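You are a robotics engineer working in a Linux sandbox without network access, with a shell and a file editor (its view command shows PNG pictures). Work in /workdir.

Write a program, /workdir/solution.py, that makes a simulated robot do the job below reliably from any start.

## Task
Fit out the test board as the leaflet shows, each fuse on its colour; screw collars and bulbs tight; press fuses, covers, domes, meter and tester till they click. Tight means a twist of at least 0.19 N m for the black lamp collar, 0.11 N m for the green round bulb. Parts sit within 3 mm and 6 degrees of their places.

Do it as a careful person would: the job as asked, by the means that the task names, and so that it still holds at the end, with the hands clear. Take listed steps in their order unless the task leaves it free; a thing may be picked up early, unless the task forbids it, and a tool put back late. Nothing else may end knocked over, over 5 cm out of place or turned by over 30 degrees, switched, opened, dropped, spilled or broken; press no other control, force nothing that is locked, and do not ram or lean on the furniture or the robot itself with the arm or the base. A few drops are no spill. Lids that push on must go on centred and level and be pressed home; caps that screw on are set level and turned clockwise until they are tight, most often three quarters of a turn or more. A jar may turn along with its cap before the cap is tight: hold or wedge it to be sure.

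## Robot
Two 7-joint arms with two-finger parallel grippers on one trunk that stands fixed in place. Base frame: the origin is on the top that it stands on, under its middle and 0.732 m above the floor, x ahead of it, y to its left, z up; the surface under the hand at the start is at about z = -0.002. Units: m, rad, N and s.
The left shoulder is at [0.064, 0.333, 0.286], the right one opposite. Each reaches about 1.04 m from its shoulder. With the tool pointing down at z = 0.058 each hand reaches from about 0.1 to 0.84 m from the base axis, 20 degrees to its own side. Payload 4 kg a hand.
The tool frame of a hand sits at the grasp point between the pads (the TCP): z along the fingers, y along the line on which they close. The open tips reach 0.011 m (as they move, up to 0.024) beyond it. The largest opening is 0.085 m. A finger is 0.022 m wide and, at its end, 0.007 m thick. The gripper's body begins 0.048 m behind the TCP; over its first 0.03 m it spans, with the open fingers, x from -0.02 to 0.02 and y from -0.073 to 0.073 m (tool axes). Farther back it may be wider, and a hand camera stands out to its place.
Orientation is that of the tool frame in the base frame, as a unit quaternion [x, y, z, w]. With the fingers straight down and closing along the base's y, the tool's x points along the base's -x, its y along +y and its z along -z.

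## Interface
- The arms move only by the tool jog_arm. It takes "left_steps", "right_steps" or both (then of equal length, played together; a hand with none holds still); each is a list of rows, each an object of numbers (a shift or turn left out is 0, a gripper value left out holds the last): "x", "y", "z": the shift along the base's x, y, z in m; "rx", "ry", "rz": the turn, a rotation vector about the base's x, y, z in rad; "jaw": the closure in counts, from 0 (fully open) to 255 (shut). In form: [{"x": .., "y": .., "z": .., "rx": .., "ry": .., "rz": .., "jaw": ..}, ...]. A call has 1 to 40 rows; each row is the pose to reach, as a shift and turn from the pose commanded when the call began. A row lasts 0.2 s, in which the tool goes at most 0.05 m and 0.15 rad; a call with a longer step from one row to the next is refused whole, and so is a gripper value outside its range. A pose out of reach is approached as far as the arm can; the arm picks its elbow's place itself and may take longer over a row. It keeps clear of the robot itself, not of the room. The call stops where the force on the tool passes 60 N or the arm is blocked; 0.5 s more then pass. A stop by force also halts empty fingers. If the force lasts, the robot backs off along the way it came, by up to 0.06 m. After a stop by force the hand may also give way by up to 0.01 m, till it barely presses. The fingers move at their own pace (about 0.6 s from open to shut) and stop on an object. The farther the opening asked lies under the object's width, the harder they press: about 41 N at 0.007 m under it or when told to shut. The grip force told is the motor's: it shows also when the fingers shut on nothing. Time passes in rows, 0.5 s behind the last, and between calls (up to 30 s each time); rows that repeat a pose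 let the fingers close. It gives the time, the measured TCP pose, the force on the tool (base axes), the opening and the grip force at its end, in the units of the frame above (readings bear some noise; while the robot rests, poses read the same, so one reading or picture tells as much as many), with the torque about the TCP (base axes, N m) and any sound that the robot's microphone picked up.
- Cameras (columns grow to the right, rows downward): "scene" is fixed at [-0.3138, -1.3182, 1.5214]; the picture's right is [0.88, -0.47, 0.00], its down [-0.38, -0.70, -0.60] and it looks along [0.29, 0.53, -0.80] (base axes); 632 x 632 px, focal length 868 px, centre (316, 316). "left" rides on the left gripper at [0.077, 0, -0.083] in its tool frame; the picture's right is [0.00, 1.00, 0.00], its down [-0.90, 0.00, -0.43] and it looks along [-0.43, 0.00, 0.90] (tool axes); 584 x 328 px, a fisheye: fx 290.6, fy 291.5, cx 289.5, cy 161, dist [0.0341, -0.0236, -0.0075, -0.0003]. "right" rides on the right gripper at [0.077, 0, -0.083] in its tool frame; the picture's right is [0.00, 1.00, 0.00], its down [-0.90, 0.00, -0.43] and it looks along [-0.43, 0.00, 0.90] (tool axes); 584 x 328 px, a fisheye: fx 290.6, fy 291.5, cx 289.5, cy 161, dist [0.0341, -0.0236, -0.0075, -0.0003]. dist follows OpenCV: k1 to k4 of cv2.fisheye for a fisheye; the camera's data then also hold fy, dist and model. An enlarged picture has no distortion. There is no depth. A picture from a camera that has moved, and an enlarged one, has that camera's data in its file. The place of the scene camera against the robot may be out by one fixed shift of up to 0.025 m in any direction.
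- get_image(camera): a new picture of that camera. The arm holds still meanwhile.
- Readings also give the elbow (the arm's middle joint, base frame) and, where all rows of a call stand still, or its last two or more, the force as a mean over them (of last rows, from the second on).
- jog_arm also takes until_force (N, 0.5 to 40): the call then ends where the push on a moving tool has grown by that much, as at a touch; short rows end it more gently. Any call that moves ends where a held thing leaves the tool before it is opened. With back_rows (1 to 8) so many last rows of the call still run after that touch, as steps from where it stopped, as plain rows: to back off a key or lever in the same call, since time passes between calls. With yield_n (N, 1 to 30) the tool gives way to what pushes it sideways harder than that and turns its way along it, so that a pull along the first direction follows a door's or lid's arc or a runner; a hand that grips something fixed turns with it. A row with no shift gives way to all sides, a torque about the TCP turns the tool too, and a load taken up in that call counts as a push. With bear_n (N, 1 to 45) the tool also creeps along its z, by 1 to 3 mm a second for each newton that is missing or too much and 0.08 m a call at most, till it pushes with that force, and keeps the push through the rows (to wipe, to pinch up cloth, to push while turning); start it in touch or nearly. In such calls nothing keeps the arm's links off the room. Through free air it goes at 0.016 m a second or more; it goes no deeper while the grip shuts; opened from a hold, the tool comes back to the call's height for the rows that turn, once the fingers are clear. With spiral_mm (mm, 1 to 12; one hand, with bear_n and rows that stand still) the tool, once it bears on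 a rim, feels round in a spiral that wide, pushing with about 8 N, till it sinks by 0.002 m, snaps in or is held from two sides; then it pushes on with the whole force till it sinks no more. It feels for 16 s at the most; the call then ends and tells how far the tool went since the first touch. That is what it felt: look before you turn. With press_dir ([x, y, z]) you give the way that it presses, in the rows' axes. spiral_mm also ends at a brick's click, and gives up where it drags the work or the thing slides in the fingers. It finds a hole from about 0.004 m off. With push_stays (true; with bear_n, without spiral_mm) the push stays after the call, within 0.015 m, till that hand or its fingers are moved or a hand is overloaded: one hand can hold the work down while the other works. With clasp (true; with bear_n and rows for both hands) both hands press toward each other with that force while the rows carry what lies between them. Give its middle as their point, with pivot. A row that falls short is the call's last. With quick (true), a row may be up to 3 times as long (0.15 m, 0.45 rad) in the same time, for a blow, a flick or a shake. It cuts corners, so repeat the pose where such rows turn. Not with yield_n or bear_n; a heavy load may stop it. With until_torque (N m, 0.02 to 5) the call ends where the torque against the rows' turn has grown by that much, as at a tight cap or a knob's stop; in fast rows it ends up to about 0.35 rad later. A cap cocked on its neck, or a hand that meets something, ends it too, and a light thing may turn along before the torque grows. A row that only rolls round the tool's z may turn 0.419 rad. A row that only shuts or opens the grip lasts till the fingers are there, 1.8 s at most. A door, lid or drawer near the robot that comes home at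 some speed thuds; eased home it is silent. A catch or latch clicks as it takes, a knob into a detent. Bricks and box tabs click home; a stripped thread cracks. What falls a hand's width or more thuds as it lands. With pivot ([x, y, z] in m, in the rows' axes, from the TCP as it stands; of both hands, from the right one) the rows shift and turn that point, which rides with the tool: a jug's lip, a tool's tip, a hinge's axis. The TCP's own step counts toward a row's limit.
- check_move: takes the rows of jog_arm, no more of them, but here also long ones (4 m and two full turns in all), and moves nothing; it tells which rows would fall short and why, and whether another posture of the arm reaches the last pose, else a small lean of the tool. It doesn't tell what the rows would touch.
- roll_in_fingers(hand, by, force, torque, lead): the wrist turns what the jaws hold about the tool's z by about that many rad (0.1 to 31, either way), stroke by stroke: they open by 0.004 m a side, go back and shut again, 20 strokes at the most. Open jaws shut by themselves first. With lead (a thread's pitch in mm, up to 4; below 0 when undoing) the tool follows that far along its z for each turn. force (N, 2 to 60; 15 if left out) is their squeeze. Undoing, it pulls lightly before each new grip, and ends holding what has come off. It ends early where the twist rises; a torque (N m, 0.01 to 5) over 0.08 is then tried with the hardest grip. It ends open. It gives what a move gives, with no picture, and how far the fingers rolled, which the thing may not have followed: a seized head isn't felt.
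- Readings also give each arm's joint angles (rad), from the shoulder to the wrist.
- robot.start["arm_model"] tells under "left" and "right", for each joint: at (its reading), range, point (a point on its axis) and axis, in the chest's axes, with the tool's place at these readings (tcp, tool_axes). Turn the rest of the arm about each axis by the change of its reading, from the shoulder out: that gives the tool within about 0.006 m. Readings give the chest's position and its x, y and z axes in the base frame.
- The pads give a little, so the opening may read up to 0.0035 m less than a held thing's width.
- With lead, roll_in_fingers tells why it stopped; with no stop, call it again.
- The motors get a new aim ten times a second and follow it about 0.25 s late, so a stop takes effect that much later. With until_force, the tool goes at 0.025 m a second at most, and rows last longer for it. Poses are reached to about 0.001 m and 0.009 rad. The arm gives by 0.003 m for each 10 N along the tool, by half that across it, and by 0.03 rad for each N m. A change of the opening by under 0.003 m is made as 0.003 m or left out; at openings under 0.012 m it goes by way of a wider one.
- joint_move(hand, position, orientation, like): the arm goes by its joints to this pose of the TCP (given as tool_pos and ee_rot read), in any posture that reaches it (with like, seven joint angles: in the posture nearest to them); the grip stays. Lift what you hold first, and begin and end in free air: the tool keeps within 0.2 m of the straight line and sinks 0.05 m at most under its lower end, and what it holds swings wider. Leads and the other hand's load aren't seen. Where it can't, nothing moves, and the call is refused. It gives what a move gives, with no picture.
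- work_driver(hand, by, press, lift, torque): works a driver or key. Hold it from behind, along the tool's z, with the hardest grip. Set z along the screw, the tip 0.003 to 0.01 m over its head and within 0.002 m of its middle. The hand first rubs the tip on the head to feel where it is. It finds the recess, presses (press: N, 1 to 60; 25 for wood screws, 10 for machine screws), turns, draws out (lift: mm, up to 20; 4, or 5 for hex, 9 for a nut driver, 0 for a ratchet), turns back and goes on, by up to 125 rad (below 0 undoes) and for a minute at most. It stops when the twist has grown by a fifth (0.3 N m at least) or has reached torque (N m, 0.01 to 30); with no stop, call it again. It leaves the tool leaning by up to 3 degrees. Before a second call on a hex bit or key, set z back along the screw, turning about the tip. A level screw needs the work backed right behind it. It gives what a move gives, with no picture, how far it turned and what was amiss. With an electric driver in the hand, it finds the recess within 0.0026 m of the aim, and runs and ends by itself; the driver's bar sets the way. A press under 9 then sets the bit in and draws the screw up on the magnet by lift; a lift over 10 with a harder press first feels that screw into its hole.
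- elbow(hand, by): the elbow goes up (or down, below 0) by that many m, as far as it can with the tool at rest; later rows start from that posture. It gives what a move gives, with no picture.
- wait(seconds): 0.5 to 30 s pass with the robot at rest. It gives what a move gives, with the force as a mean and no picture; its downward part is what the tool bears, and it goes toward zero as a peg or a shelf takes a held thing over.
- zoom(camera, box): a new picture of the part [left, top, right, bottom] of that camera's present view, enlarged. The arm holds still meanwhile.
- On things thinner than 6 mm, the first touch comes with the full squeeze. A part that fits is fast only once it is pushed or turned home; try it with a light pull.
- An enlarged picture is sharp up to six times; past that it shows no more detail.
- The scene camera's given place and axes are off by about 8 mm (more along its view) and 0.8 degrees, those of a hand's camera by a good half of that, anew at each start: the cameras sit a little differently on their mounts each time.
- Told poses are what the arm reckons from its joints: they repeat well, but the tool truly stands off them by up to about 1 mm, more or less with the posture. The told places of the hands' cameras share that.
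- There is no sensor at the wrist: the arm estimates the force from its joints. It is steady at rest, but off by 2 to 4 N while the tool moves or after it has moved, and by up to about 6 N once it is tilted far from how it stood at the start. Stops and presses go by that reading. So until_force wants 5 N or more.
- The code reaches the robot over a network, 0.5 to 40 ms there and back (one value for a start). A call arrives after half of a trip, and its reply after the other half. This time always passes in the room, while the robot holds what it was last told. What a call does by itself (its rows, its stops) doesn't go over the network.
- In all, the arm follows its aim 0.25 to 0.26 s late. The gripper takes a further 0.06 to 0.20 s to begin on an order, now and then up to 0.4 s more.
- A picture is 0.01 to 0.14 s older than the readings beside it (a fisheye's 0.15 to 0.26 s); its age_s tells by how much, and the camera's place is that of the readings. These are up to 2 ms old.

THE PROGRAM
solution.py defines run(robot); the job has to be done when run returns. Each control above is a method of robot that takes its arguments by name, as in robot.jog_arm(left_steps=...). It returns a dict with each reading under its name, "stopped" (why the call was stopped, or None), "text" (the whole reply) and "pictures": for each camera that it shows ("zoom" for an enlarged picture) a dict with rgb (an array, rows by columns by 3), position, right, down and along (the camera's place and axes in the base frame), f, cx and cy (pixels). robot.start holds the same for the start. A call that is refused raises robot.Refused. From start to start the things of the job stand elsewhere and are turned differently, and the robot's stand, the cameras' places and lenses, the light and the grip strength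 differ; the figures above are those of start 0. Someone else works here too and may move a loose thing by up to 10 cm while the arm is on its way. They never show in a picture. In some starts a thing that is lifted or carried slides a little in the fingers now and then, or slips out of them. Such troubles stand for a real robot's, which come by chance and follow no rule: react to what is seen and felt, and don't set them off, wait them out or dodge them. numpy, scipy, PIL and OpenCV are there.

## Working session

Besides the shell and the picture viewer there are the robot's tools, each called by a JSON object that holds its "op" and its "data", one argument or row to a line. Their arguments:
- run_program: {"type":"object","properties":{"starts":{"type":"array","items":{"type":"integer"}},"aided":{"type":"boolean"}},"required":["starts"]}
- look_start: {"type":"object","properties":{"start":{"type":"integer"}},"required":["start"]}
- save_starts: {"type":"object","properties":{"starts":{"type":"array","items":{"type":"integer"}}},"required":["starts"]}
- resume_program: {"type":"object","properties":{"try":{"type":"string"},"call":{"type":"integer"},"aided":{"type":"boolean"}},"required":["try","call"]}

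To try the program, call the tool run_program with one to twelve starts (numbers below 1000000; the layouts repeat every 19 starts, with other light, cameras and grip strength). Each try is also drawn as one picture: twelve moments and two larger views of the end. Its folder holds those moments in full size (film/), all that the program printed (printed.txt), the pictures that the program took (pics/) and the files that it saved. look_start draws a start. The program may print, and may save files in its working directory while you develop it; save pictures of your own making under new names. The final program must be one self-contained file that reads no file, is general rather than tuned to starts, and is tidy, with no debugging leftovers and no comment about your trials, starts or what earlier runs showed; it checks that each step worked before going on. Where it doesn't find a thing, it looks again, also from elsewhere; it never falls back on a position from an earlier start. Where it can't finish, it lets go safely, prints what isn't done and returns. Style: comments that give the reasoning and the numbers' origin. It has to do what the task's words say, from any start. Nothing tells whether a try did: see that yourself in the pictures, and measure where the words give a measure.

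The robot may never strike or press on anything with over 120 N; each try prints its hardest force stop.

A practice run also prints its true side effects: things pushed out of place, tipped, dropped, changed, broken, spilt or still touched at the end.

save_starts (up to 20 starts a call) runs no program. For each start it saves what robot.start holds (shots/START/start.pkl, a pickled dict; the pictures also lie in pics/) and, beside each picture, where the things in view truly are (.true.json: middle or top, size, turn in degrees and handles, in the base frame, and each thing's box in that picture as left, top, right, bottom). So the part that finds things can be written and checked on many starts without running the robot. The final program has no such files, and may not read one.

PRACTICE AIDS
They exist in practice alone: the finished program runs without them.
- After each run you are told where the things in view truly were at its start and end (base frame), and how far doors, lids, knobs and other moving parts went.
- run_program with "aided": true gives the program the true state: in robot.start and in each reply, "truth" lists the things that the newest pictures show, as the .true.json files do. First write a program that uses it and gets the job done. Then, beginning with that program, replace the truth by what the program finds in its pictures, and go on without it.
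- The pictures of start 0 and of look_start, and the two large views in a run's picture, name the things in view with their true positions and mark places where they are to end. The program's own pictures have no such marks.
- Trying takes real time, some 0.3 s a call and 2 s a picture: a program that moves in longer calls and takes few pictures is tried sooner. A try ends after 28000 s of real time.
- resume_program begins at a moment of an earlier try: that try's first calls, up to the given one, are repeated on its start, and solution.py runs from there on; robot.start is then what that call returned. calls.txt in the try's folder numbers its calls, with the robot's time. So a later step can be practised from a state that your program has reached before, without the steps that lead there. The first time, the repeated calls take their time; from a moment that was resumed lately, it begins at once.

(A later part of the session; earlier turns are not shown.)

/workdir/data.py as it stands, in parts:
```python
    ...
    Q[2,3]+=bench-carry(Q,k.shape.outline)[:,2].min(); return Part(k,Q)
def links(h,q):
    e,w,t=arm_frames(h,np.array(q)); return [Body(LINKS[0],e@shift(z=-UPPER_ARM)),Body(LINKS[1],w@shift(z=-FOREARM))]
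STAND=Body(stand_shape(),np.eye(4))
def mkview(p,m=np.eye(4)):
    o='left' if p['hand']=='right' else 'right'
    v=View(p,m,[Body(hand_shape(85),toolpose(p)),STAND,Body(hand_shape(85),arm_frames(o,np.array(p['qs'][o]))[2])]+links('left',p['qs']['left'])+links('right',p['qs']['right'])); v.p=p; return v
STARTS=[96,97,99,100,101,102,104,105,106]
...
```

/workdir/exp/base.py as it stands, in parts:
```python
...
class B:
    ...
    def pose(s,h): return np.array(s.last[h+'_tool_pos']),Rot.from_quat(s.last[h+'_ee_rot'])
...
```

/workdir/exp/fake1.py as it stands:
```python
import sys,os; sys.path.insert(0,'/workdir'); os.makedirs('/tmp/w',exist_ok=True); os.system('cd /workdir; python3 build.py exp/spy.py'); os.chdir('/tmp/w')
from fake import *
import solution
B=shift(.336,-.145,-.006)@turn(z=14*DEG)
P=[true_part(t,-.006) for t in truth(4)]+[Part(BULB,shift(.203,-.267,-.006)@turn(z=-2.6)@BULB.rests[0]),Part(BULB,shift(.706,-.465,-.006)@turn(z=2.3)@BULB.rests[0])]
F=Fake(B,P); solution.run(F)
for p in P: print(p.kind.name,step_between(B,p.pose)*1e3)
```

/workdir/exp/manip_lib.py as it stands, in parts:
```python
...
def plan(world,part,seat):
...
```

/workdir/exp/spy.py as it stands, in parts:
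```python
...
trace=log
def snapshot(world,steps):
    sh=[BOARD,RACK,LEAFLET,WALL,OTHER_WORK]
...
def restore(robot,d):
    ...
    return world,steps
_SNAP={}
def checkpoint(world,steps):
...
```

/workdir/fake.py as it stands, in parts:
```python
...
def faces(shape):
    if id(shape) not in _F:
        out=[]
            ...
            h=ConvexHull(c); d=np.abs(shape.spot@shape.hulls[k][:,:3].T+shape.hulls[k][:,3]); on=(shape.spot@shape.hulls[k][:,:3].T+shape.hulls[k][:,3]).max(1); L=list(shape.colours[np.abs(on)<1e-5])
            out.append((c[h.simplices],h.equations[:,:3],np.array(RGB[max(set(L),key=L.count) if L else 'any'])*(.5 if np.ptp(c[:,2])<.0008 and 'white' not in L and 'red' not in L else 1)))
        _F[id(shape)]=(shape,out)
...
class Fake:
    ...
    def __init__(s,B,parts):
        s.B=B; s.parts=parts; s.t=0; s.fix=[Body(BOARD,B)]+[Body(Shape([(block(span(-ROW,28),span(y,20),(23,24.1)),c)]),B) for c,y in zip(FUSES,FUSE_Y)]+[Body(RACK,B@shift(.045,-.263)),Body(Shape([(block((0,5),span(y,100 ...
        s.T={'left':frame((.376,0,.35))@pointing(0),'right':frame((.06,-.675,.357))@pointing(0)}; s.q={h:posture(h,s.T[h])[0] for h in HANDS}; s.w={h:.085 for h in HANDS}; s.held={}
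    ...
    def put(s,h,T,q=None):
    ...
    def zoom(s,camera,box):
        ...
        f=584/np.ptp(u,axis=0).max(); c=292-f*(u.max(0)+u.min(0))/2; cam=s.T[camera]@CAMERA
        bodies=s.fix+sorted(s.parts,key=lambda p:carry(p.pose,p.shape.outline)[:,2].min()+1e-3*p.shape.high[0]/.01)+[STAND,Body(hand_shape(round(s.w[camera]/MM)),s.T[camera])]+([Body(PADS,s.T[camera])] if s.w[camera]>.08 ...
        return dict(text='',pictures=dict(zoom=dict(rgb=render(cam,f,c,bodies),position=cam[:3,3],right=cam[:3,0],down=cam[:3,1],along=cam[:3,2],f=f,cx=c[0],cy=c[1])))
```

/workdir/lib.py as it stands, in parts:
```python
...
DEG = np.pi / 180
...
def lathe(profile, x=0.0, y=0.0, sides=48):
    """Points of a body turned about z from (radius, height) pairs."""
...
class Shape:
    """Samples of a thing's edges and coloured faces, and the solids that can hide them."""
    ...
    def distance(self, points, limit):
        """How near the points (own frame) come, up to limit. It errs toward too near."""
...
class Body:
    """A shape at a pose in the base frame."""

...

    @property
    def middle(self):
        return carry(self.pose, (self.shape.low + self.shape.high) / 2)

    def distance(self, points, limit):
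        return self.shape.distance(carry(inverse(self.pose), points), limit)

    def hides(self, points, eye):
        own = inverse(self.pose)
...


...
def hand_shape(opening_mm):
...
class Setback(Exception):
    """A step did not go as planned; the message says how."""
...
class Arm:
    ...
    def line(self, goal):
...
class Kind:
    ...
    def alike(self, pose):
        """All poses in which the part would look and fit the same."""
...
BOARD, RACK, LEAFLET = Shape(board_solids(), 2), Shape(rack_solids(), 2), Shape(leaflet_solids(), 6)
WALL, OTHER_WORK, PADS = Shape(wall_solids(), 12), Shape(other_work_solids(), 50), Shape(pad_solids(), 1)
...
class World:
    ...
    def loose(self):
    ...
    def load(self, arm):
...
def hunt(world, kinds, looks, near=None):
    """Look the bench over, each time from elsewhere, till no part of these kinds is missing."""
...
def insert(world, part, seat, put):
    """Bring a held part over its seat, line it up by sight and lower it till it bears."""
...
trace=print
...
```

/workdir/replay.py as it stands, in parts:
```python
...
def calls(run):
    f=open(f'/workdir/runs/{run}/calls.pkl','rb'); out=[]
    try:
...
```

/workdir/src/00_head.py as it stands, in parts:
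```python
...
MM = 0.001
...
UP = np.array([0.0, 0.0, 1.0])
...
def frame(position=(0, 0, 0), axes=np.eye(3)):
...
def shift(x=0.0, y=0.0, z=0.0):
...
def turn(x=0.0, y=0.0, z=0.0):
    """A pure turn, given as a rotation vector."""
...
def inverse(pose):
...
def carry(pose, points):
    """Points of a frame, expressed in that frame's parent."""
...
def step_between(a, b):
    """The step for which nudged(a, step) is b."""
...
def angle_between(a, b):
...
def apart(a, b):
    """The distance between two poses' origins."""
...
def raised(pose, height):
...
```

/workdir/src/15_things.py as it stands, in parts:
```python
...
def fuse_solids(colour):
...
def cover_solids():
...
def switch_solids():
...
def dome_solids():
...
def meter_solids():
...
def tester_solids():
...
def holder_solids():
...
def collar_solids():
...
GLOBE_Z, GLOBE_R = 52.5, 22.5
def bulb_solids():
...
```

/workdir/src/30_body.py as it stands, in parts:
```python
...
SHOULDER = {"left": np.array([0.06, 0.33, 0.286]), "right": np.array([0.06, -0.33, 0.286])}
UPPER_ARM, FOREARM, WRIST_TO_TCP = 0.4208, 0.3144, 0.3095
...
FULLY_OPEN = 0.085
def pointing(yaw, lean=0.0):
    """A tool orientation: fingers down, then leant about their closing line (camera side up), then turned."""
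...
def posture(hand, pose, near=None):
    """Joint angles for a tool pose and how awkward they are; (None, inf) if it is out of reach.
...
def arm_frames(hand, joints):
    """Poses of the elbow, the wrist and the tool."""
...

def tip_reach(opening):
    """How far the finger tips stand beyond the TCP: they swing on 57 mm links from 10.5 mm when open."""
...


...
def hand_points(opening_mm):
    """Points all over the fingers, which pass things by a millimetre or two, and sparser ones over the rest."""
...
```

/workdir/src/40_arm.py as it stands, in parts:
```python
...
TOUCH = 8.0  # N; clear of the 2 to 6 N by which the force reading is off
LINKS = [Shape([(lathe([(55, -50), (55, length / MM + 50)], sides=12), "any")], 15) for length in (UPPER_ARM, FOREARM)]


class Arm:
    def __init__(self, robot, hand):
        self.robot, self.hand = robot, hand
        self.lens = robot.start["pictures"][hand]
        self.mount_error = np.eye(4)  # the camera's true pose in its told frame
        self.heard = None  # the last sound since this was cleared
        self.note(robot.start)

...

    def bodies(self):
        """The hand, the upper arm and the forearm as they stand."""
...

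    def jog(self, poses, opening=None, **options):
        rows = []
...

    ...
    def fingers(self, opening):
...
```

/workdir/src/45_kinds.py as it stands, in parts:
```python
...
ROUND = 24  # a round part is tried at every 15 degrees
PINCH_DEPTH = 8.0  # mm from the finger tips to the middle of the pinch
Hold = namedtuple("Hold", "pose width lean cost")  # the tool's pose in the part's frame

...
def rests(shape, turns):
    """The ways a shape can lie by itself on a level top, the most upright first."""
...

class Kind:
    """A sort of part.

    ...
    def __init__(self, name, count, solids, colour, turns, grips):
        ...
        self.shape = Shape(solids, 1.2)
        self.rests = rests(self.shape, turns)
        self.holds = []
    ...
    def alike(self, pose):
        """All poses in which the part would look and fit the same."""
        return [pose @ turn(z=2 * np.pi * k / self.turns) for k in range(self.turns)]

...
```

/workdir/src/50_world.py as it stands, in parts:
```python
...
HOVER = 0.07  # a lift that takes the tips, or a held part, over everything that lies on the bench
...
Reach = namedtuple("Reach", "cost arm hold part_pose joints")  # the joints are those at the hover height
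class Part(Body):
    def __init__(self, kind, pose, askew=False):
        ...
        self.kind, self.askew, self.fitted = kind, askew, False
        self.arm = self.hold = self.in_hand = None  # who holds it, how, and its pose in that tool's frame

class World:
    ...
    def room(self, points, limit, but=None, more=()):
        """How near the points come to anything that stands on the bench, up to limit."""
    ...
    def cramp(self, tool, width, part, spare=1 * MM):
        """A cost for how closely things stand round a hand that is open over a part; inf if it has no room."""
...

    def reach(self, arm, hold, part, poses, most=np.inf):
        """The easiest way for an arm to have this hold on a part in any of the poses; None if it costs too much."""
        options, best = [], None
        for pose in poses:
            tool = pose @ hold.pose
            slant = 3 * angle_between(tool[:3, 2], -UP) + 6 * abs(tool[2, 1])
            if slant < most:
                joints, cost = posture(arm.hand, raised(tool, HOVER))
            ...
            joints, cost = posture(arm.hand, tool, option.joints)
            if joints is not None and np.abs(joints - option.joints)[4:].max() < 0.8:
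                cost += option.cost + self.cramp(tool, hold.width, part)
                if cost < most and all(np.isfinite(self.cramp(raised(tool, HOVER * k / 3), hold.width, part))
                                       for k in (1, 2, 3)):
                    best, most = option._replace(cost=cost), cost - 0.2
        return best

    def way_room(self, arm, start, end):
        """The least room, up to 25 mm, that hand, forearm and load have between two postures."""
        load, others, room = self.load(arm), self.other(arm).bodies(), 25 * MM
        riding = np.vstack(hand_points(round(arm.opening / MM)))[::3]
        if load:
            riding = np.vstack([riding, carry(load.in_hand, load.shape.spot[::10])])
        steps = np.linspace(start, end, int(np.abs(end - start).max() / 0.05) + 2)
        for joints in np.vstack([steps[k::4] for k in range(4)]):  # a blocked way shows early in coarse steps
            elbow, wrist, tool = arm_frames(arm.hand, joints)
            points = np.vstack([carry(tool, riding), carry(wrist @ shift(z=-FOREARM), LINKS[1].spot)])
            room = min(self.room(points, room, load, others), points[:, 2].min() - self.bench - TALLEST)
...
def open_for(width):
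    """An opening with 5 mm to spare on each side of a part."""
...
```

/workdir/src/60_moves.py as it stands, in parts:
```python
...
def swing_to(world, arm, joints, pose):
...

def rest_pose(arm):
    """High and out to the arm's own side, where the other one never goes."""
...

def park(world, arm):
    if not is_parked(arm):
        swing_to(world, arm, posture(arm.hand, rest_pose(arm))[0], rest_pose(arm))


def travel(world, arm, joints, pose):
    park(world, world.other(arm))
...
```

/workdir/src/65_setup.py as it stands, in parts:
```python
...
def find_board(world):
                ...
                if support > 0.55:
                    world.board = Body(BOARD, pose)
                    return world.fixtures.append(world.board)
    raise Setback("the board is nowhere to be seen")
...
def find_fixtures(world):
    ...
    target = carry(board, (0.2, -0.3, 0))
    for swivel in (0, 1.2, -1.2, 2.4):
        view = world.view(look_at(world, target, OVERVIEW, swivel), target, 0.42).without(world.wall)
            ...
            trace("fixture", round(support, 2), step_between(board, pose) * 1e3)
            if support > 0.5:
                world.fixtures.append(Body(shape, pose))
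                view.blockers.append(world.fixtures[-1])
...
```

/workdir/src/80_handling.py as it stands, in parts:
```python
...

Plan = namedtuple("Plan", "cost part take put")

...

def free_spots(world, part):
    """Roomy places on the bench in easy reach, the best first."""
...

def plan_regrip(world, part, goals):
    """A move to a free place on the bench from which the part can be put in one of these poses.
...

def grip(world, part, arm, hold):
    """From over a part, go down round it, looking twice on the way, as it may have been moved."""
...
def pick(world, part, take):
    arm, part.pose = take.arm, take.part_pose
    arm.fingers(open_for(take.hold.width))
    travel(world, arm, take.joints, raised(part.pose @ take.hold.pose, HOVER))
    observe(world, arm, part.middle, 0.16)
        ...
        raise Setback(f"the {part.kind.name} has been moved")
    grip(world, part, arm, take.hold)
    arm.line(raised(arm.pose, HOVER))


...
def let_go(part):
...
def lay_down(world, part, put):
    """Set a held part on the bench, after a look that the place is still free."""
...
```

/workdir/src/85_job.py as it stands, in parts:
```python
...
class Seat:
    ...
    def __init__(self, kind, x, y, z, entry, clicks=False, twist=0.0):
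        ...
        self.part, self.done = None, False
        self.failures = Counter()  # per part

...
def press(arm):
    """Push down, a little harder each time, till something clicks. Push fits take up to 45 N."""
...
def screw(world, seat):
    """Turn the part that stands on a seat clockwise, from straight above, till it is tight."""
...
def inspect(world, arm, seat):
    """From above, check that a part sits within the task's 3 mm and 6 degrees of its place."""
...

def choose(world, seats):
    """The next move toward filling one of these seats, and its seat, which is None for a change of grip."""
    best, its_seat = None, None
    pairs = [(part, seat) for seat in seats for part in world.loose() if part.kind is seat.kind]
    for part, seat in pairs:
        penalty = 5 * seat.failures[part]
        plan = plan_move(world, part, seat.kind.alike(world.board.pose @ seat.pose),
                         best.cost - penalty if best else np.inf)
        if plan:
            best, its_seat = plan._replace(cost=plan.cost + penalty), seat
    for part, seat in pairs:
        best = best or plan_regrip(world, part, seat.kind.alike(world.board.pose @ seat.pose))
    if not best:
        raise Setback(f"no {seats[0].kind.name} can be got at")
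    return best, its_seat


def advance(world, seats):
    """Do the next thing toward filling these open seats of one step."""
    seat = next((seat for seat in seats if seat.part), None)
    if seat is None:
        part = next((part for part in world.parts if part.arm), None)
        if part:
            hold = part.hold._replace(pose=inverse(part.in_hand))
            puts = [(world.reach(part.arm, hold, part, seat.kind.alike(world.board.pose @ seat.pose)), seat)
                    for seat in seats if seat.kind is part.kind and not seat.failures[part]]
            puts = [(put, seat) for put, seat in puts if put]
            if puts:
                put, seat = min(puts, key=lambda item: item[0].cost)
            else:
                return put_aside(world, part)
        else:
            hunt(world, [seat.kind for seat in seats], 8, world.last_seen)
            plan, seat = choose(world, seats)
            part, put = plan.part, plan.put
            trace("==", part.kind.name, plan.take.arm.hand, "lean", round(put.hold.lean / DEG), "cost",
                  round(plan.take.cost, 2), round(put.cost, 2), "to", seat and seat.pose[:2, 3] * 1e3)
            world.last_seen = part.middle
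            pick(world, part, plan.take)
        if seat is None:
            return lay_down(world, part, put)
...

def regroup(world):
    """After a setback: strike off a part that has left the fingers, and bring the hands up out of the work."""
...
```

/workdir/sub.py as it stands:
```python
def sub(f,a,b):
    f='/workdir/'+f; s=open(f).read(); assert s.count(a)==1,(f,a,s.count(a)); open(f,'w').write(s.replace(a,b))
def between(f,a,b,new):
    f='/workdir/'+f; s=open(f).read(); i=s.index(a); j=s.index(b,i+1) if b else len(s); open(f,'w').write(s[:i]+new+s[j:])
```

```bash
cd /workdir && python3 - <<'EOF'
from sub import *
sub('fake.py',"[STAND,Body(hand_shape(round(s.w[camera]/MM)),s.T[camera])]+([Body(PADS,s.T[camera])] if s.w[camera]>.084 else [])","[STAND,Body(hand_shape(round(s.w[camera]/MM)) if s.w[camera]<.084 else PADS,s.T[camera])]")
sub('fake.py',"else 'any'])*(","else 'any'])*(1+.5*(k%3) if 'any' in L else 1)*(")
EOF
time timeout 570 python3 exp/fake1.py; grep -v "#" /tmp/w/log.txt | cut -c1-150 | head -70; tail -5 /tmp/w/log.txt
```

```text
Giving up: no place to look from
Not done: blue fuse, yellow fuse, red fuse, fuse cover, fuse cover, fuse cover, switch, switch, switch dome, switch dome, meter, tester, lamp holder, lamp holder, lamp collar, lamp collar, bulb, bulb
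switch [  313.59   397.96     0.       0.       0.   -1431.17]
lamp holder [ 114.72 -391.38    0.      0.      0.   2914.7 ]
switch [ 185.18  184.69    0.      0.      0.   -122.17]
lamp holder [  17.45 -359.91    0.      0.      0.    383.97]
red fuse [  174.57   476.94     0.1     -0.      -0.   -2408.55]
yellow fuse [  196.05   253.09     0.1     -0.      -0.   -3089.23]
blue fuse [ -37.83  377.36    0.1     0.      0.   1082.1 ]
fuse cover [  -37.04   268.95     0.       0.       0.   -1047.2 ]
fuse cover [  54.84  339.83    0.      0.      0.   2600.54]
fuse cover [ -239.37   366.81     0.      -0.      -0.   -2652.9 ]
switch dome [ 207.64  340.89    0.      0.      0.   -366.52]
switch dome [  -26.85  -496.24     0.       0.       0.   -1274.09]
meter [  160.92  -185.44     0.      -0.      -0.   -2391.1 ]
tester [-230.17 -208.76   -1.1    20.56 -156.18  261.26]
lamp collar [135.62 -71.95   0.     0.     0.   645.77]
lamp collar [  65.58 -530.63    0.      0.      0.    261.8 ]
bulb [ -123.64   -75.5     10.63  1802.76   269.92 -2267.38]
bulb [  298.62  -432.32    10.63 -1345.18   811.78  1691.88]
calibrate left 0.9
calibrate left 0.93
calibrate left 0.89
pads 0.61 [-0.01  0.32  0.43  0.8   0.    0.72 -0.06 -0.28 -0.85  0.13 -3.41 -0.55] 0.636944315448317
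board [ 336.03 -145.07   -5.97] 13.967651391623916
calibrate right 0.9
calibrate right 0.93
calibrate right 0.88
pads 0.61 [ 0.01  0.24  0.56  0.44 -0.14 -0.14 -0.    0.15 -0.04 -0.27 -0.14  0.74] 0.6792570099775802
board [ 335.99 -144.93   -6.01] 14.009802590437216
cpu 4.092489904
  #23 54.8 joint_move r {} [ 237.8 -100.3  459.9] F [0, 0, 0] Tz 0 w 85.0 0 
  #24 zoom r
  #25 58.3 joint_move r {} [ 373.5 -437.2  438.6] F [0, 0, 0] Tz 0 w 85.0 0 
  #26 61.8 joint_move r {} [  60. -700.  406.] F [0, 0, 0] Tz 0 w 85.0 0 
cpu 4.092489904
real	0m4.818s
user	0m5.621s
sys	0m0.139s
```

```bash
cd /workdir && python3 - <<'EOF'
from sub import *
sub('src/65_setup.py','''                    world.board = Body(BOARD, pose)
''','''                    world.board, world.wall.pose = Body(BOARD, pose), pose @ shift(0.39)
''')
EOF
time timeout 570 python3 exp/fake1.py; grep -v "#" /tmp/w/log.txt | cut -c1-150 | sed -n 11,75p; tail -5 /tmp/w/log.txt
```

```text
Giving up: the rack, the leaflet and the wall were not all found, so moving low is not safe
Not done: blue fuse, yellow fuse, red fuse, fuse cover, fuse cover, fuse cover, switch, switch, switch dome, switch dome, meter, tester, lamp holder, lamp holder, lamp collar, lamp collar, bulb, bulb
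switch [  313.59   397.96     0.       0.       0.   -1431.17]
lamp holder [ 114.72 -391.38    0.      0.      0.   2914.7 ]
switch [ 185.18  184.69    0.      0.      0.   -122.17]
lamp holder [  17.45 -359.91    0.      0.      0.    383.97]
red fuse [  174.57   476.94     0.1     -0.      -0.   -2408.55]
yellow fuse [  196.05   253.09     0.1     -0.      -0.   -3089.23]
blue fuse [ -37.83  377.36    0.1     0.      0.   1082.1 ]
fuse cover [  -37.04   268.95     0.       0.       0.   -1047.2 ]
fuse cover [  54.84  339.83    0.      0.      0.   2600.54]
fuse cover [ -239.37   366.81     0.      -0.      -0.   -2652.9 ]
switch dome [ 207.64  340.89    0.      0.      0.   -366.52]
switch dome [  -26.85  -496.24     0.       0.       0.   -1274.09]
meter [  160.92  -185.44     0.      -0.      -0.   -2391.1 ]
tester [-230.17 -208.76   -1.1    20.56 -156.18  261.26]
lamp collar [135.62 -71.95   0.     0.     0.   645.77]
lamp collar [  65.58 -530.63    0.      0.      0.    261.8 ]
bulb [ -123.64   -75.5     10.63  1802.76   269.92 -2267.38]
bulb [  298.62  -432.32    10.63 -1345.18   811.78  1691.88]
fixture 0.89 [  45.25 -263.28    0.34   -0.02   -0.05    0.47]
fixture 0.97 [ 231.69 -104.24   -0.06   -0.02   -0.02   -0.06]
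fixture 0.35 [434.68   0.47  -0.     0.     0.    -0.41]
fixture 0.35 [434.33  -0.    -0.    -0.    -0.     0.06]
fixture 0.35 [434.56   0.    -0.     0.     0.    -0.  ]
fixture 0.35 [434.16  -0.13  -0.    -0.    -0.    -0.03]
cpu 5.133735068
  #31 zoom r
fixture 0.35 [434.16  -0.13  -0.    -0.    -0.    -0.03]
  #32 74.5 joint_move r {} [ 367.7 -581.4  400.1] F [0, 0, 0] Tz 0 w 85.0 0 
  #33 77.5 joint_move r {} [  60. -700.  406.] F [0, 0, 0] Tz 0 w 85.0 0 
cpu 5.133735068
real	0m5.848s
user	0m6.650s
sys	0m0.155s
```

```bash
cd /workdir && python3 - <<'EOF'
from sub import *
sub('src/65_setup.py','''    for swivel in (0, 1.2, -1.2, 2.4):''','''    for swivel, enough in ((0, 0.55), (1.2, 0.45), (-1.2, 0.35), (2.4, 0.25)):''')
sub('src/65_setup.py','''            if support > 0.5:
                world.fixtures.append(Body(shape''','''            if support > enough:
                world.fixtures.append(Body(shape''')
sub('fake.py',"(0,300)),'white')","(0,300)),'dark')")
EOF
time timeout 570 python3 exp/fake1.py; grep -v "#" /tmp/w/log.txt | cut -c1-150 | sed -n 14,75p; tail -5 /tmp/w/log.txt
```

```text
Trying again: no clear way there
Trying again: no clear way there
Trying again: no clear way there
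Trying again: no clear way there
Trying again: no clear way there
Trying again: no clear way there
Trying again: no clear way there
Trying again: no clear way there
Trying again: no clear way there
Trying again: no clear way there
Trying again: no clear way there
Trying again: no clear way there
Trying again: no clear way there
Trying again: no clear way there
Trying again: no clear way there
Trying again: no clear way there
Trying again: no clear way there
Trying again: no clear way there
Trying again: no clear way there
Trying again: no clear way there
Giving up: too many tries at the fuse cover
Not done: fuse cover, switch, switch, switch dome, switch dome, meter, tester, lamp holder, lamp holder, lamp collar, lamp collar, bulb, bulb
switch [  313.59   397.96     0.       0.       0.   -1431.17]
lamp holder [ 114.72 -391.38    0.      0.      0.   2914.7 ]
switch [ 185.18  184.69    0.      0.      0.   -122.17]
lamp holder [  17.45 -359.91    0.      0.      0.    383.97]
red fuse [  -52.3    150.02    23.78    -8.98    -0.41 -3141.39]
yellow fuse [  -52.32    92.      23.73    -7.85    -0.08 -3141.22]
blue fuse [-52.37  34.    23.7    0.03   6.17   0.89]
fuse cover [-52.16 150.03  21.8   -0.78  -0.75  -0.06]
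fuse cover [ -52.14   34.02   21.78    0.37    0.53 3141.56]
fuse cover [ -239.37   366.81     0.      -0.      -0.   -2652.9 ]
switch dome [ 207.64  340.89    0.      0.      0.   -366.52]
switch dome [  -26.85  -496.24     0.       0.       0.   -1274.09]
meter [  160.92  -185.44     0.      -0.      -0.   -2391.1 ]
tester [-230.17 -208.76   -1.1    20.56 -156.18  261.26]
lamp collar [135.62 -71.95   0.     0.     0.   645.77]
lamp collar [  65.58 -530.63    0.      0.      0.    261.8 ]
bulb [ -123.64   -75.5     10.63  1802.76   269.92 -2267.38]
bulb [  298.62  -432.32    10.63 -1345.18   811.78  1691.88]
hunt 0 [ 52. 275.   0.] ['blue fuse', 'yellow fuse', 'red fuse', 'fuse cover', 'switch', 'switch dome', 'meter', 'tester', 'lamp holder', 'lamp collar
  identify 0 lamp collar 0.88 [ 481.11 -176.18   11.99]
FOUND lamp collar [ 484.76 -181.97    8.67] 0 False
  identify 0 fuse cover 0.9 [ 13.02 149.64  11.99]
FOUND fuse cover [ 15.46 153.15   9.58] 0 False
  identify 0 switch dome 0.9 [454.09 235.77  11.99]
FOUND switch dome [455.05 235.75   6.63] 0 False
  identify 0 fuse cover 0.94 [235.39 105.44  11.99]
FOUND fuse cover [235.16 107.07   9.59] 0 False
  identify 0 fuse cover 0.82 [307.69 199.24  11.99]
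FOUND fuse cover [307.23 197.86   9.59] 0 False
  identify 0 bulb 0.68 [ 197.68 -270.83   11.99]
FOUND bulb [ 202.83 -266.76   13.11] 77 False
  identify 0 switch 0.68 [538.58 312.68  11.99]
FOUND switch [544.03 316.63  13.58] 0 False
  identify 0 None 0.0 [ 525.17 -272.86   11.99]
  identify 0 switch 0.67 [465.28  79.06  11.99]
FOUND switch [470.93  78.87  13.55] 0 False
  identify 0 blue fuse 0.76 [209.17 210.55  11.99]
FOUND blue fuse [208.28 211.98   4.8 ] 0 False
  identify 0 yellow fuse 0.69 [460.62 145.68  11.99]
FOUND yellow fuse [465.05 147.84   4.81] 0 False
  identify 0 red fuse 0.64 [388.46 354.97  11.99]
FOUND red fuse [390.21 359.72   4.83] 0 False
hunt 1 [ -76. -369.    0.] ['switch dome', 'meter', 'tester', 'lamp holder', 'lamp collar', 'bulb']
  identify 0 meter 0.89 [ 539.35 -283.09   11.99]
FOUND meter [ 536.77 -286.2    10.32] 0 False
  identify 0 tester 0.74 [ 154.57 -403.02   11.99]
FOUND tester [ 160.28 -405.11   15.78] 9 False
  identify 0 lamp collar 0.85 [ 525.11 -641.53   11.99]
FOUND lamp collar [ 527.85 -643.77    8.65] 0 False
  identify 0 switch dome 0.88 [ 426.59 -630.23   11.99]
FOUND switch dome [ 429.96 -632.81    6.62] 0 False
  identify 0 bulb 0.97 [ 702.55 -457.7    11.99]
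FOUND bulb [ 705.76 -464.96   13.12] 77 False
  identify 0 lamp holder 0.91 [ 541.13 -497.97   11.99]
FOUND lamp holder [ 541.8  -496.93    9.11] 0 False
  identify 0 lamp holder 0.95 [ 439.79 -491.36   11.99]
FOUND lamp holder [ 439.97 -489.95    9.08] 0 False
CHECKPOINT 53 cpu 19
== blue fuse right lean 0 cost 0.42 0.18 to [-52.  34.]
  settle 0.59 [ 0.29 -0.31 -0.09  0.    1.38 -1.23]
  settle 0.58 [-0.02  0.   -0.05 -0.    1.07  0.21]
  in hand 0.62 [-0.03 -0.06  0.07  0.47 -2.35  0.3 ]
  board 0.93 [-0.33 -0.11 -0.45]
  in hand 0.63 [-0.04 -0.02  0.21  0.1  -4.08  0.3 ]
  board 0.92 [-0.37 -0.13 -0.47]
  lowered [ 0.    0.04 -1.99]
  board 0.92 [-0.36 -0.12 -0.45]
  inspect 0.78 [ 0.02  0.04 -1.73 -0.09  0.71  0.55]
CHECKPOINT 73 cpu 21
== yellow fuse right lean 0 cost 0.6 0.32 to [-52.  92.]
  settle 0.59 [ 0.25 -0.19  0.02  0.    0.52  0.71]
  settle 0.55 [-0.06  0.   -0.01 -0.    0.57 -0.07]
  in hand 0.71 [ 0.02  0.04 -0.08 -0.66 -4.01 -0.49]
  board 0.94 [-0.32 -0.11 -0.39]
  in hand 0.69 [-0.05  0.04 -0.02 -0.65 -4.63 -0.5 ]
  board 0.92 [-0.34 -0.13 -0.47]
  lowered [ 0.03  0.04 -2.01]
  board 0.94 [-0.33 -0.12 -0.39]
  inspect 0.8 [-0.02 -0.01 -1.82  0.6   2.29 -0.6 ]
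CHECKPOINT 92 cpu 23
SETBACK no clear way there
== fuse cover right lean 0 cost 0.07 0.09 to [-52.  92.]
  #176 242.0 jog_arm r {'rows': 2, 'dz': 0.0} [  60. -700.  406.] F [0, 0, 0] Tz 0 w 85.0 0 
SETBACK no clear way there
cpu 84.51588901699999
real	1m18.593s
user	1m25.946s
sys	0m0.199s
```

```bash
cd /workdir && python3 - <<'EOF'
from sub import *
between('src/60_moves.py','def rest_pose(arm)','def travel(','''def park(world, arm):
    if not arm.parked:
        swing_to(world, arm, arm.park_joints, arm.park_pose)


''')
between('src/40_arm.py','    def bodies(self)','    def jog(self','''    @property
    def parked(self):
        return np.abs(self.joints - self.park_joints).max() < 0.5 and apart(self.pose, self.park_pose) < 0.02

    def bodies(self):
        return [Body(hand_shape(round(self.opening / MM)), self.pose), *links(self.hand, self.joints)]

''')
sub('src/40_arm.py','''        self.heard = None ''','''        # Parked, it stands high and out to its own side, where the other arm never goes.
        side = np.sign(SHOULDER[hand][1])
        self.park_pose = frame(SHOULDER[hand] + (0, 0.37 * side, 0.12)) @ pointing(-side * np.pi / 2)
        self.park_joints = posture(hand, self.park_pose)[0]
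        self.heard = None ''')
sub('src/40_arm.py','''LINKS = [Shape([(lathe([(55, -50), (55, length / MM + 50)], sides=12), "any")], 15) for length in (UPPER_ARM, FOREARM)]
''','')
sub('src/30_body.py','def tip_reach(','''LINKS = [Shape([(lathe([(55, -50), (55, length / MM + 50)], sides=12), "any")], 15) for length in (UPPER_ARM, FOREARM)]


def links(hand, joints):
    """The upper arm and the forearm."""
    elbow, wrist, _ = arm_frames(hand, joints)
    return [Body(LINKS[0], elbow @ shift(z=-UPPER_ARM)), Body(LINKS[1], wrist @ shift(z=-FOREARM))]


def tip_reach(''')
for f in ('60_moves','80_handling','85_job'):
    import re
    s=open(f'src/{f}.py').read(); s=re.sub(r'is_parked\(([\w.]+)\)',r'\1.parked',s); open(f'src/{f}.py','w').write(s)
between('src/50_world.py','''            if joints is not None and np.abs(joints - option.joints)''','''    def way_room''','''            if joints is not None and np.abs(joints - option.joints)[4:].max() < 0.8:
                cost += option.cost + self.cramp(tool, hold.width, part)
                if cost < most and self.can_come_down(option, joints, part):
                    best, most = option._replace(cost=cost), cost - 0.2
        return best

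    def can_come_down(self, reach, low_joints, part):
        """Whether hand and arm have room from the hover height down, with the other arm parked."""
        other, tool = self.other(reach.arm), reach.part_pose @ reach.hold.pose
        points = [carry(link.pose, link.shape.spot) for joints in (reach.joints, low_joints)
                  for link in links(reach.arm.hand, joints)]
        points.append(carry(raised(tool, HOVER), hand_points(round(FULLY_OPEN / MM))[1]))
        return (self.room(np.vstack(points[:-1]), 15 * MM) >= 15 * MM
                and all(link.distance(np.vstack(points), 20 * MM) >= 20 * MM for link in links(other.hand, other.park_joints))
                and all(self.cramp(raised(tool, HOVER * k / 3), reach.hold.width, part) < np.inf for k in (1, 2, 3)))

''')
sub('src/50_world.py','''        self.arm = self.hold''','''        self.tries = Counter()  # per arm and per hold, so that what has failed is not just repeated
        self.arm = self.hold''')
sub('src/80_handling.py','cost = hold.cost + (0.7 if arm.parked else 0)','cost = hold.cost + 0.7 * arm.parked + part.tries[arm] + part.tries[hold[1:]]')
sub('src/80_handling.py','''    arm.fingers(open_for(take.hold.width))
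    travel''','''    part.tries.update((arm, take.hold[1:]))
    arm.fingers(open_for(take.hold.width))
    travel''')
sub('src/80_handling.py','''    grip(world, part, arm, take.hold)
''','''    grip(world, part, arm, take.hold)
    part.tries.clear()
''')
s=open('data.py').read(); i=s.index('def links'); j=s.index('STAND='); s=s[:i]+s[j:]; s=s.replace("links('left',p['qs']['left'])+links('right',p['qs']['right'])","links('left',np.array(p['qs']['left']))+links('right',np.array(p['qs']['right']))"); open('data.py','w').write(s)
EOF
time timeout 570 python3 exp/fake1.py; grep -E "==|SETB|Trace|Error" /tmp/w/log.txt | cut -c1-150 ; tail -5 /tmp/w/log.txt
```

```text
Trying again: no blue fuse can be got at
Trying again: no blue fuse can be got at
Trying again: no blue fuse can be got at
Trying again: no blue fuse can be got at
Trying again: no blue fuse can be got at
Trying again: no blue fuse can be got at
Trying again: no blue fuse can be got at
Trying again: no blue fuse can be got at
Trying again: no blue fuse can be got at
Trying again: no blue fuse can be got at
Trying again: no blue fuse can be got at
Trying again: no blue fuse can be got at
Trying again: no blue fuse can be got at
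Trying again: no blue fuse can be got at
Trying again: no blue fuse can be got at
Trying again: no blue fuse can be got at
Trying again: no blue fuse can be got at
Trying again: no blue fuse can be got at
Trying again: no blue fuse can be got at
Trying again: no blue fuse can be got at
Trying again: no blue fuse can be got at
Trying again: no blue fuse can be got at
Giving up: too many tries at the blue fuse
Not done: blue fuse, yellow fuse, red fuse, fuse cover, fuse cover, fuse cover, switch, switch, switch dome, switch dome, meter, tester, lamp holder, lamp holder, lamp collar, lamp collar, bulb, bulb
switch [  313.59   397.96     0.       0.       0.   -1431.17]
lamp holder [ 114.72 -391.38    0.      0.      0.   2914.7 ]
switch [ 185.18  184.69    0.      0.      0.   -122.17]
lamp holder [  17.45 -359.91    0.      0.      0.    383.97]
red fuse [  174.57   476.94     0.1     -0.      -0.   -2408.55]
yellow fuse [  196.05   253.09     0.1     -0.      -0.   -3089.23]
blue fuse [ -37.83  377.36    0.1     0.      0.   1082.1 ]
fuse cover [  -37.04   268.95     0.       0.       0.   -1047.2 ]
fuse cover [  54.84  339.83    0.      0.      0.   2600.54]
fuse cover [ -239.37   366.81     0.      -0.      -0.   -2652.9 ]
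switch dome [ 207.64  340.89    0.      0.      0.   -366.52]
switch dome [  -26.85  -496.24     0.       0.       0.   -1274.09]
meter [  160.92  -185.44     0.      -0.      -0.   -2391.1 ]
tester [-230.17 -208.76   -1.1    20.56 -156.18  261.26]
lamp collar [135.62 -71.95   0.     0.     0.   645.77]
lamp collar [  65.58 -530.63    0.      0.      0.    261.8 ]
bulb [ -123.64   -75.5     10.63  1802.76   269.92 -2267.38]
bulb [  298.62  -432.32    10.63 -1345.18   811.78  1691.88]
SETBACK no blue fuse can be got at
SETBACK no blue fuse can be got at
SETBACK no blue fuse can be got at
SETBACK no blue fuse can be got at
SETBACK no blue fuse can be got at
SETBACK no blue fuse can be got at
SETBACK no blue fuse can be got at
SETBACK no blue fuse can be got at
SETBACK no blue fuse can be got at
SETBACK no blue fuse can be got at
SETBACK no blue fuse can be got at
SETBACK no blue fuse can be got at
SETBACK no blue fuse can be got at
SETBACK no blue fuse can be got at
SETBACK no blue fuse can be got at
SETBACK no blue fuse can be got at
SETBACK no blue fuse can be got at
SETBACK no blue fuse can be got at
SETBACK no blue fuse can be got at
SETBACK no blue fuse can be got at
SETBACK no blue fuse can be got at
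SETBACK no blue fuse can be got at
SETBACK no blue fuse can be got at
SETBACK no blue fuse can be got at
SETBACK no blue fuse can be got at
  #54 80.6 joint_move r {} [  60. -700.  406.] F [0, 0, 0] Tz 0 w 85.0 0 
cpu 373.742785141
real	6m9.577s
user	6m15.084s
sys	0m0.231s
```

```bash
cd /workdir && python3 - <<'EOF'
from sub import *
between('src/50_world.py','''        points = [carry(link.pose''','''                and all(self.cramp(raised''','''        forearm = np.vstack([carry(links(reach.arm.hand, joints)[1].pose, LINKS[1].spot)
                             for joints in (reach.joints, low_joints)])
        both = np.vstack([forearm, carry(raised(tool, HOVER), hand_points(round(FULLY_OPEN / MM))[1])])
        return (self.room(forearm, 15 * MM) >= 15 * MM
                and all(link.distance(both, 15 * MM) >= 15 * MM for link in links(other.hand, other.park_joints))
''')
sub('exp/fake1.py',"for p in P: print(p.kind.name,step_between(B,p.pose)*1e3)","print(*[step_between(B,p.pose)[:3].round(4)*1e3 for p in P])")
EOF
time timeout 270 python3 exp/fake1.py | uniq -c; grep -E "==|SETB|Trace|Error" /tmp/w/log.txt | uniq | cut -c1-150 | head -40; tail -2 /tmp/w/log.txt
```

```text
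== blue fuse right lean 0 cost 0.42 0.18 to [-52.  34.]
== yellow fuse right lean 0 cost 0.6 0.32 to [-52.  92.]
== red fuse left lean 0 cost 0.09 0.38 to [-52. 150.]
== fuse cover left lean 0 cost 0.02 0.25 to [-52. 150.]
== fuse cover left lean 0 cost 0.03 0.26 to [-52.  34.]
== fuse cover left lean 18 cost 2.33 1.45 to [-52.  92.]
== switch left lean 0 cost 0.12 0.61 to [ -52. -138.]
== switch left lean 0 cost 0.32 0.58 to [-52. -52.]
== switch dome left lean 0 cost 0.01 0.26 to [ -52. -138.]
== switch dome right lean 0 cost 0.01 0.45 to [-52. -52.]
== meter right lean 0 cost 1.25 0.24 to [ 52. 135.]
== tester left lean -27 cost 1.6 1.57 to [52. 50.]
== lamp holder right lean 0 cost 0.02 0.01 to [  52. -138.]
== lamp holder right lean 0 cost 0.06 0.19 to [ 52. -52.]
== lamp collar right lean 0 cost 0.01 0.01 to [  52. -138.]
== lamp collar right lean 0 cost 0.53 0.01 to [ 52. -52.]
SETBACK no bulb can be got at
SETBACK no bulb can be got at
SETBACK no bulb can be got at
real	4m30.011s
user	4m33.275s
sys	0m0.402s
```

```bash
cd /workdir && cat > off.py <<'EOF'
"""offline world from a run's snapshot: w,steps=world_of(dir,n)"""
from fake import *
import lib
_s=open('/workdir/exp/spy.py').read(); exec(_s[_s.index('def snapshot'):_s.index('_SNAP={}')])
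def world_of(d,n=None):
    S=pickle.load(open((d if d[0]=='/' else '/workdir/runs/'+d)+'/snap.pkl','rb')); s=S[max(S) if n is None else min(S) if n==0 else n]
    return restore(Fake(s['fix'][0][1],[]),s)
EOF
cat > exp/t4.py <<'EOF'
import sys; sys.path.insert(0,'/workdir')
from off import *
w,steps=world_of('/tmp/w')
for p in w.loose():
    print(p.middle)
    for h in sorted(p.kind.holds,key=lambda h:h.lean):
        t=time.time(); f=lambda r: '%.1f'%r.cost if r else '-'
        print(round(h.lean/DEG),[f(w.reach(a,h,p,p.kind.alike(P))) for P in (p.pose,w.board.pose@steps[-1][0].pose,w.board.pose@steps[-1][1].pose) for a in w.arms],'%.2f'%(time.time()-t))
EOF
python3 exp/t4.py
```

```text
[ 0.2  -0.27  0.01]
-63 ['-', '-', '3.8', '4.1', '3.5', '3.9'] 0.18
-54 ['-', '-', '3.0', '3.1', '2.9', '2.9'] 0.14
-45 ['-', '-', '2.5', '2.4', '2.5', '2.4'] 0.09
-36 ['-', '-', '2.0', '1.9', '2.0', '1.9'] 0.07
-27 ['-', '-', '1.5', '1.4', '1.6', '1.4'] 0.07
-18 ['-', '-', '1.1', '0.9', '1.1', '0.9'] 0.07
-9 ['-', '-', '0.6', '0.5', '0.7', '0.5'] 0.06
0 ['-', '-', '0.0', '0.0', '0.5', '0.0'] 0.06
9 ['-', '-', '0.5', '0.5', '0.5', '0.5'] 0.06
18 ['-', '-', '1.0', '1.0', '0.9', '1.0'] 0.06
27 ['-', '-', '1.4', '1.6', '1.4', '1.8'] 0.06
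36 ['-', '-', '2.1', '2.4', '1.9', '2.5'] 0.10
45 ['-', '-', '2.4', '2.4', '2.4', '2.4'] 0.07
54 ['-', '-', '2.8', '2.9', '2.8', '2.9'] 0.07
63 ['-', '-', '3.7', '3.4', '3.5', '3.3'] 0.11
[ 0.71 -0.46  0.01]
-63 ['-', '-', '3.8', '4.1', '3.5', '3.9'] 0.14
-54 ['-', '-', '3.0', '3.1', '2.9', '2.9'] 0.13
-45 ['-', '-', '2.5', '2.4', '2.5', '2.4'] 0.08
-36 ['-', '-', '2.0', '1.9', '2.0', '1.9'] 0.07
-27 ['-', '-', '1.5', '1.4', '1.6', '1.4'] 0.08
-18 ['-', '-', '1.1', '0.9', '1.1', '0.9'] 0.08
-9 ['-', '-', '0.6', '0.5', '0.7', '0.5'] 0.08
0 ['-', '-', '0.0', '0.0', '0.5', '0.0'] 0.08
9 ['-', '-', '0.5', '0.5', '0.5', '0.5'] 0.08
18 ['-', '-', '1.0', '1.0', '0.9', '1.0'] 0.07
27 ['-', '-', '1.4', '1.6', '1.4', '1.8'] 0.07
36 ['-', '-', '2.1', '2.4', '1.9', '2.5'] 0.11
45 ['-', '-', '2.4', '2.4', '2.4', '2.4'] 0.07
54 ['-', '-', '2.8', '2.9', '2.8', '2.9'] 0.07
63 ['-', '-', '3.7', '3.4', '3.5', '3.3'] 0.09
```

```bash
cd /workdir && python3 - <<'EOF'
from sub import *
between('src/45_kinds.py','class Kind:',None,'''def hold_on(shape, closing, height, cost, lean):
    # A leaning finger dips its corner, 6 mm off its middle line; the pinch moves up by as much.
    dip = 6 * abs(np.sin(lean)) - (PINCH_DEPTH - 5) * (1 - np.cos(lean))
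    tips = shift(z=(height + dip) * MM) @ pointing(closing * DEG, lean) @ shift(z=PINCH_DEPTH * MM)
    x, y, z = carry(inverse(tips), shape.edge).T
    width = np.ptp(y[(np.abs(x) < 11 * MM) & (z < 0)])
    return Hold(tips @ shift(z=-tip_reach(width)), width, lean, cost)


class Kind:
    """A sort of part.

    turns: in how many turns about its z it is the same. Each grip gives the closing line's turn from the
    part's y (degrees), the pinch's height (mm) and a cost for the less sure ones.
    """

    def __init__(self, name, count, solids, colour, turns, grips):
        self.name, self.count, self.colour, self.turns = name, count, colour, turns
        self.shape = Shape(solids, 1.2)
        self.rests = rests(self.shape, turns)
        self.holds = [hold_on(self.shape, *grip, lean) for lean in LEANS for grip in grips]

    def alike(self, pose):
        """All poses in which the part would look and fit the same."""
        return [pose @ turn(z=2 * np.pi * k / self.turns) for k in range(self.turns)]


# Each pinch is as low as the bench and the part's place on the board leave room for the tips.
FUSES = {colour: Kind(f"{colour} fuse", 1, fuse_solids(colour), colour, 2, [(0, 11, 0)])
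         for colour in ("blue", "yellow", "red")}
COVER = Kind("fuse cover", 3, cover_solids(), "white", 2, [(0, 18, 0), (0, 28, 0.5), (90, 20, 1)])
SWITCH = Kind("switch", 2, switch_solids(), "white", 2, [(closing, 15, 0) for closing in range(0, 180, 15)])
DOME = Kind("switch dome", 2, dome_solids(), "dark", ROUND, [(0, 10.5, 0)])
METER = Kind("meter", 1, meter_solids(), "dark", 1, [(closing, 29, 0) for closing in range(0, 360, 90)])
TESTER = Kind("tester", 1, tester_solids(), "orange", 1, [(closing, 33, 0) for closing in range(0, 360, 90)])
HOLDER = Kind("lamp holder", 2, holder_solids(), "white", ROUND, [(0, 18, 0)])
COLLAR = Kind("lamp collar", 2, collar_solids(), "dark", ROUND, [(0, 25, 0)])
BULB = Kind("bulb", 2, bulb_solids(), "green", ROUND, [(0, GLOBE_Z - 3, 0)])
KINDS = (*FUSES.values(), COVER, SWITCH, DOME, METER, TESTER, HOLDER, COLLAR, BULB)
''')
sub('src/45_kinds.py','carry(inverse(tips), shape.edge)','carry(inverse(tips), shape.spot)')
sub('src/45_kinds.py','Hold = named','''LEANS = np.array(sorted([*range(-63, 64, 9), *range(76, 181, 13), *range(-76, -180, -13)], key=abs)) * DEG
Hold = named''')
sub('src/50_world.py','''            slant = 3 * angle_between(tool[:3, 2], -UP) + 6 * abs(tool[2, 1])
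            if slant < most:''','''            slant = 3 * np.arccos(np.clip(-tool[2, 2], -1, 1)) + 6 * abs(tool[2, 1])
            if slant < min(most, 5.5) and tool[2, 2] < -0.3:''')
between('src/80_handling.py','Plan = named','def free_spots','''Plan = namedtuple("Plan", "cost take put")


def reaches(world, part, pose):
    """Every arm and hold that gets at a part in this pose, the easiest first."""
    found = []
    for hold, arm in itertools.product(part.kind.holds, world.arms):
        if reach := world.reach(arm, hold, part, pose):
            extra = hold.cost + 0.7 * arm.parked + part.tries[arm] + part.tries[hold[1:]]
            found.append(reach._replace(cost=reach.cost + extra))
    return sorted(found, key=lambda reach: reach.cost)


def plan_move(world, part, takes, goal, most=np.inf):
    """The easiest way to put a part at a goal after one of these takes; None if all cost more than most."""
    best = None
    for take in takes:
        if put := world.reach(take.arm, take.hold, part, goal, most - take.cost):
            best = Plan(take.cost + put.cost, take, put)
            most = best.cost - 0.2
    return best


''')
between('src/80_handling.py','def plan_regrip','def grip(','''def plan_regrip(world, part, takes, goal):
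    """A move to a free place on the bench, from which the part can be taken to its goal with another hold.

    Where there is none, any move will do that leaves it more upright or in easier reach.
    """
    spots, last_holds, best = free_spots(world, part), reaches(world, part, goal)[:30], None
    for rest in part.kind.rests:
        for spot, yaw in itertools.product(spots, np.arange(0, 360, 30) * DEG):
            stage, most = frame(spot) @ turn(z=yaw) @ rest, best.cost - 0.3 if best else np.inf
            if first := plan_move(world, part, takes[:12], stage, most):
                second = plan_move(world, part, last_holds, stage, min(most - first.cost, 12))
                cost = first.cost + (second.cost if second else 12)
                best = first._replace(cost=cost) if cost < most else best
        if best:
            return best


''')
sub('src/50_world.py','''    def reach(self, arm, hold, part, poses, most=np.inf):
        """The easiest way for an arm to have this hold on a part in any of the poses; None if it costs too much."""
        options, best = [], None
        for pose in poses:
''','''    def reach(self, arm, hold, part, place, most=np.inf):
        """The easiest way for an arm to have this hold on a part at a place; None if all cost more than most."""
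        options, best = [], None
        for pose in part.kind.alike(place) if most > 0 else ():
''')
sub('src/45_kinds.py','''        return [pose @ turn(z=2 * np.pi * k / self.turns) for k in range(self.turns)]''','''        return pose @ self.spins''')
sub('src/45_kinds.py','''        self.rests = ''','''        self.spins = np.array([turn(z=2 * np.pi * k / turns) for k in range(turns)])
        self.rests = ''')
between('src/85_job.py','def choose(','def regroup','''def choose(world, seats):
    """The next move toward filling one of these seats: the part, the plan, and the seat (None for a regrip)."""
    if held := next((part for part in world.parts if part.arm), None):
        takes = {held: [Reach(0, held.arm, held.hold._replace(pose=inverse(held.in_hand)), held.pose, None)]}
    else:
        hunt(world, [seat.kind for seat in seats], 8, world.last_seen)
        takes = {part: reaches(world, part, part.pose) for part in world.loose()
                 if any(seat.kind is part.kind for seat in seats)}
    pairs = [(part, seat) for part in takes for seat in seats if seat.kind is part.kind and takes[part]]
    best, most = None, np.inf
    for part, seat in pairs:
        # A part is offered to a seat that has refused it only after the others, and with a fresh grip.
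        penalty = np.inf if held and seat.refusals[part] else 5 * seat.refusals[part]
        if plan := penalty < most and plan_move(world, part, takes[part], world.board.pose @ seat.pose, most - penalty):
            best, most = (part, plan, seat), plan.cost + penalty - 0.2
    for part, seat in pairs:
        if not best and (plan := plan_regrip(world, part, takes[part], world.board.pose @ seat.pose)):
            best = part, plan, None
    if not best:
        raise Setback(f"no {seats[0].kind.name} can be got at")
    return best


def advance(world, seats):
    """Do the next thing toward filling these open seats of one step."""
    seat = next((seat for seat in seats if seat.part), None)
    if seat is None:
        part, (_, take, put), seat = choose(world, seats)
        trace("==", part.kind.name, take.arm.hand, "lean", round(put.hold.lean / DEG), "cost",
              round(take.cost, 2), round(put.cost, 2), "to", seat and seat.pose[:2, 3] * 1e3)
        arm, world.last_seen = take.arm, part.middle
        if not part.arm:
            pick(world, part, take)
        if seat is None:
            return lay_down(world, part, put)
        arm.heard = None
        seat.refusals[part] += 1
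        insert(world, part, seat, put)
        if seat.clicks and not press(arm):
            raise Setback(f"the {part.kind.name} did not click")
        seat.part, part.fitted = part, True
    if seat.twist:
        arm = screw(world, seat)
        arm.line(raised(arm.pose, HOVER))
    else:
        let_go(seat.part)
    inspect(world, arm, seat)
    seat.done = True


''')
sub('src/85_job.py','self.failures','self.refusals')
EOF
time timeout 400 python3 exp/fake1.py | uniq -c; grep -E "==|SETB|Trace|Error|CHECK" /tmp/w/log.txt | uniq | cut -c1-150 | tail -22; tail -2 /tmp/w/log.txt
```

```text
      1 The board is fitted out.
      1 [-52.1 -51.8  21.6] [ 51.9 -52.   21.6] [ -52.1 -137.9   21.6] [  51.9 -138.    21.7] [-52.3 150.   23.8] [-52.3  92.   23.8] [-52.4  34.   23.7] [-52.2  34.   21.7] [-52.1 150.   21.8] [-52.1  92.1  21.9] [-52. -52.  22.] [ -52.  -138.2   22.1] [ 52.1 135.2  14. ] [52.  50.  16.9] [  52.1 -138.    25.9] [ 52.  -52.   25.7] [ 52.1 -52.   29.9] [  51.9 -138.2   30.1]
== switch dome right lean 0 cost 0.71 0.48 to [ -52. -138.]
CHECKPOINT 254 cpu 57
== meter right lean 0 cost 1.22 0.46 to [ 52. 135.]
CHECKPOINT 273 cpu 59
== tester left lean -27 cost 2.3 1.57 to [52. 50.]
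CHECKPOINT 297 cpu 61
== lamp holder right lean 0 cost 0.72 0.14 to [ 52. -52.]
CHECKPOINT 318 cpu 63
== lamp holder right lean 0 cost 0.05 0.15 to [  52. -138.]
CHECKPOINT 335 cpu 65
== lamp collar right lean 0 cost 0.01 0.01 to [ 52. -52.]
CHECKPOINT 352 cpu 68
== lamp collar right lean 0 cost 0.53 0.01 to [  52. -138.]
CHECKPOINT 369 cpu 71
== bulb left lean -76 cost 1.33 0.12 to None
CHECKPOINT 390 cpu 74
== bulb left lean 54 cost 1.33 2.84 to [ 52. -52.]
CHECKPOINT 418 cpu 77
== bulb right lean -76 cost 1.66 0.09 to None
CHECKPOINT 437 cpu 80
== bulb right lean 63 cost 0.97 3.3 to [  52. -138.]
CHECKPOINT 466 cpu 82
  #468 661.3 joint_move r {} [  60. -700.  406.] F [0, 0, 0] Tz 0 w 62.7 0 
cpu 80.50620328699999
real	1m14.085s
user	1m22.214s
sys	0m0.296s
```

```bash
cd /workdir
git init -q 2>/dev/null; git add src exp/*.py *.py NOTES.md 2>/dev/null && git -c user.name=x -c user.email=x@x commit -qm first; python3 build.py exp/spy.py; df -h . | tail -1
```

```text
/dev/vda        252G  2.0G   80G   3% /
```

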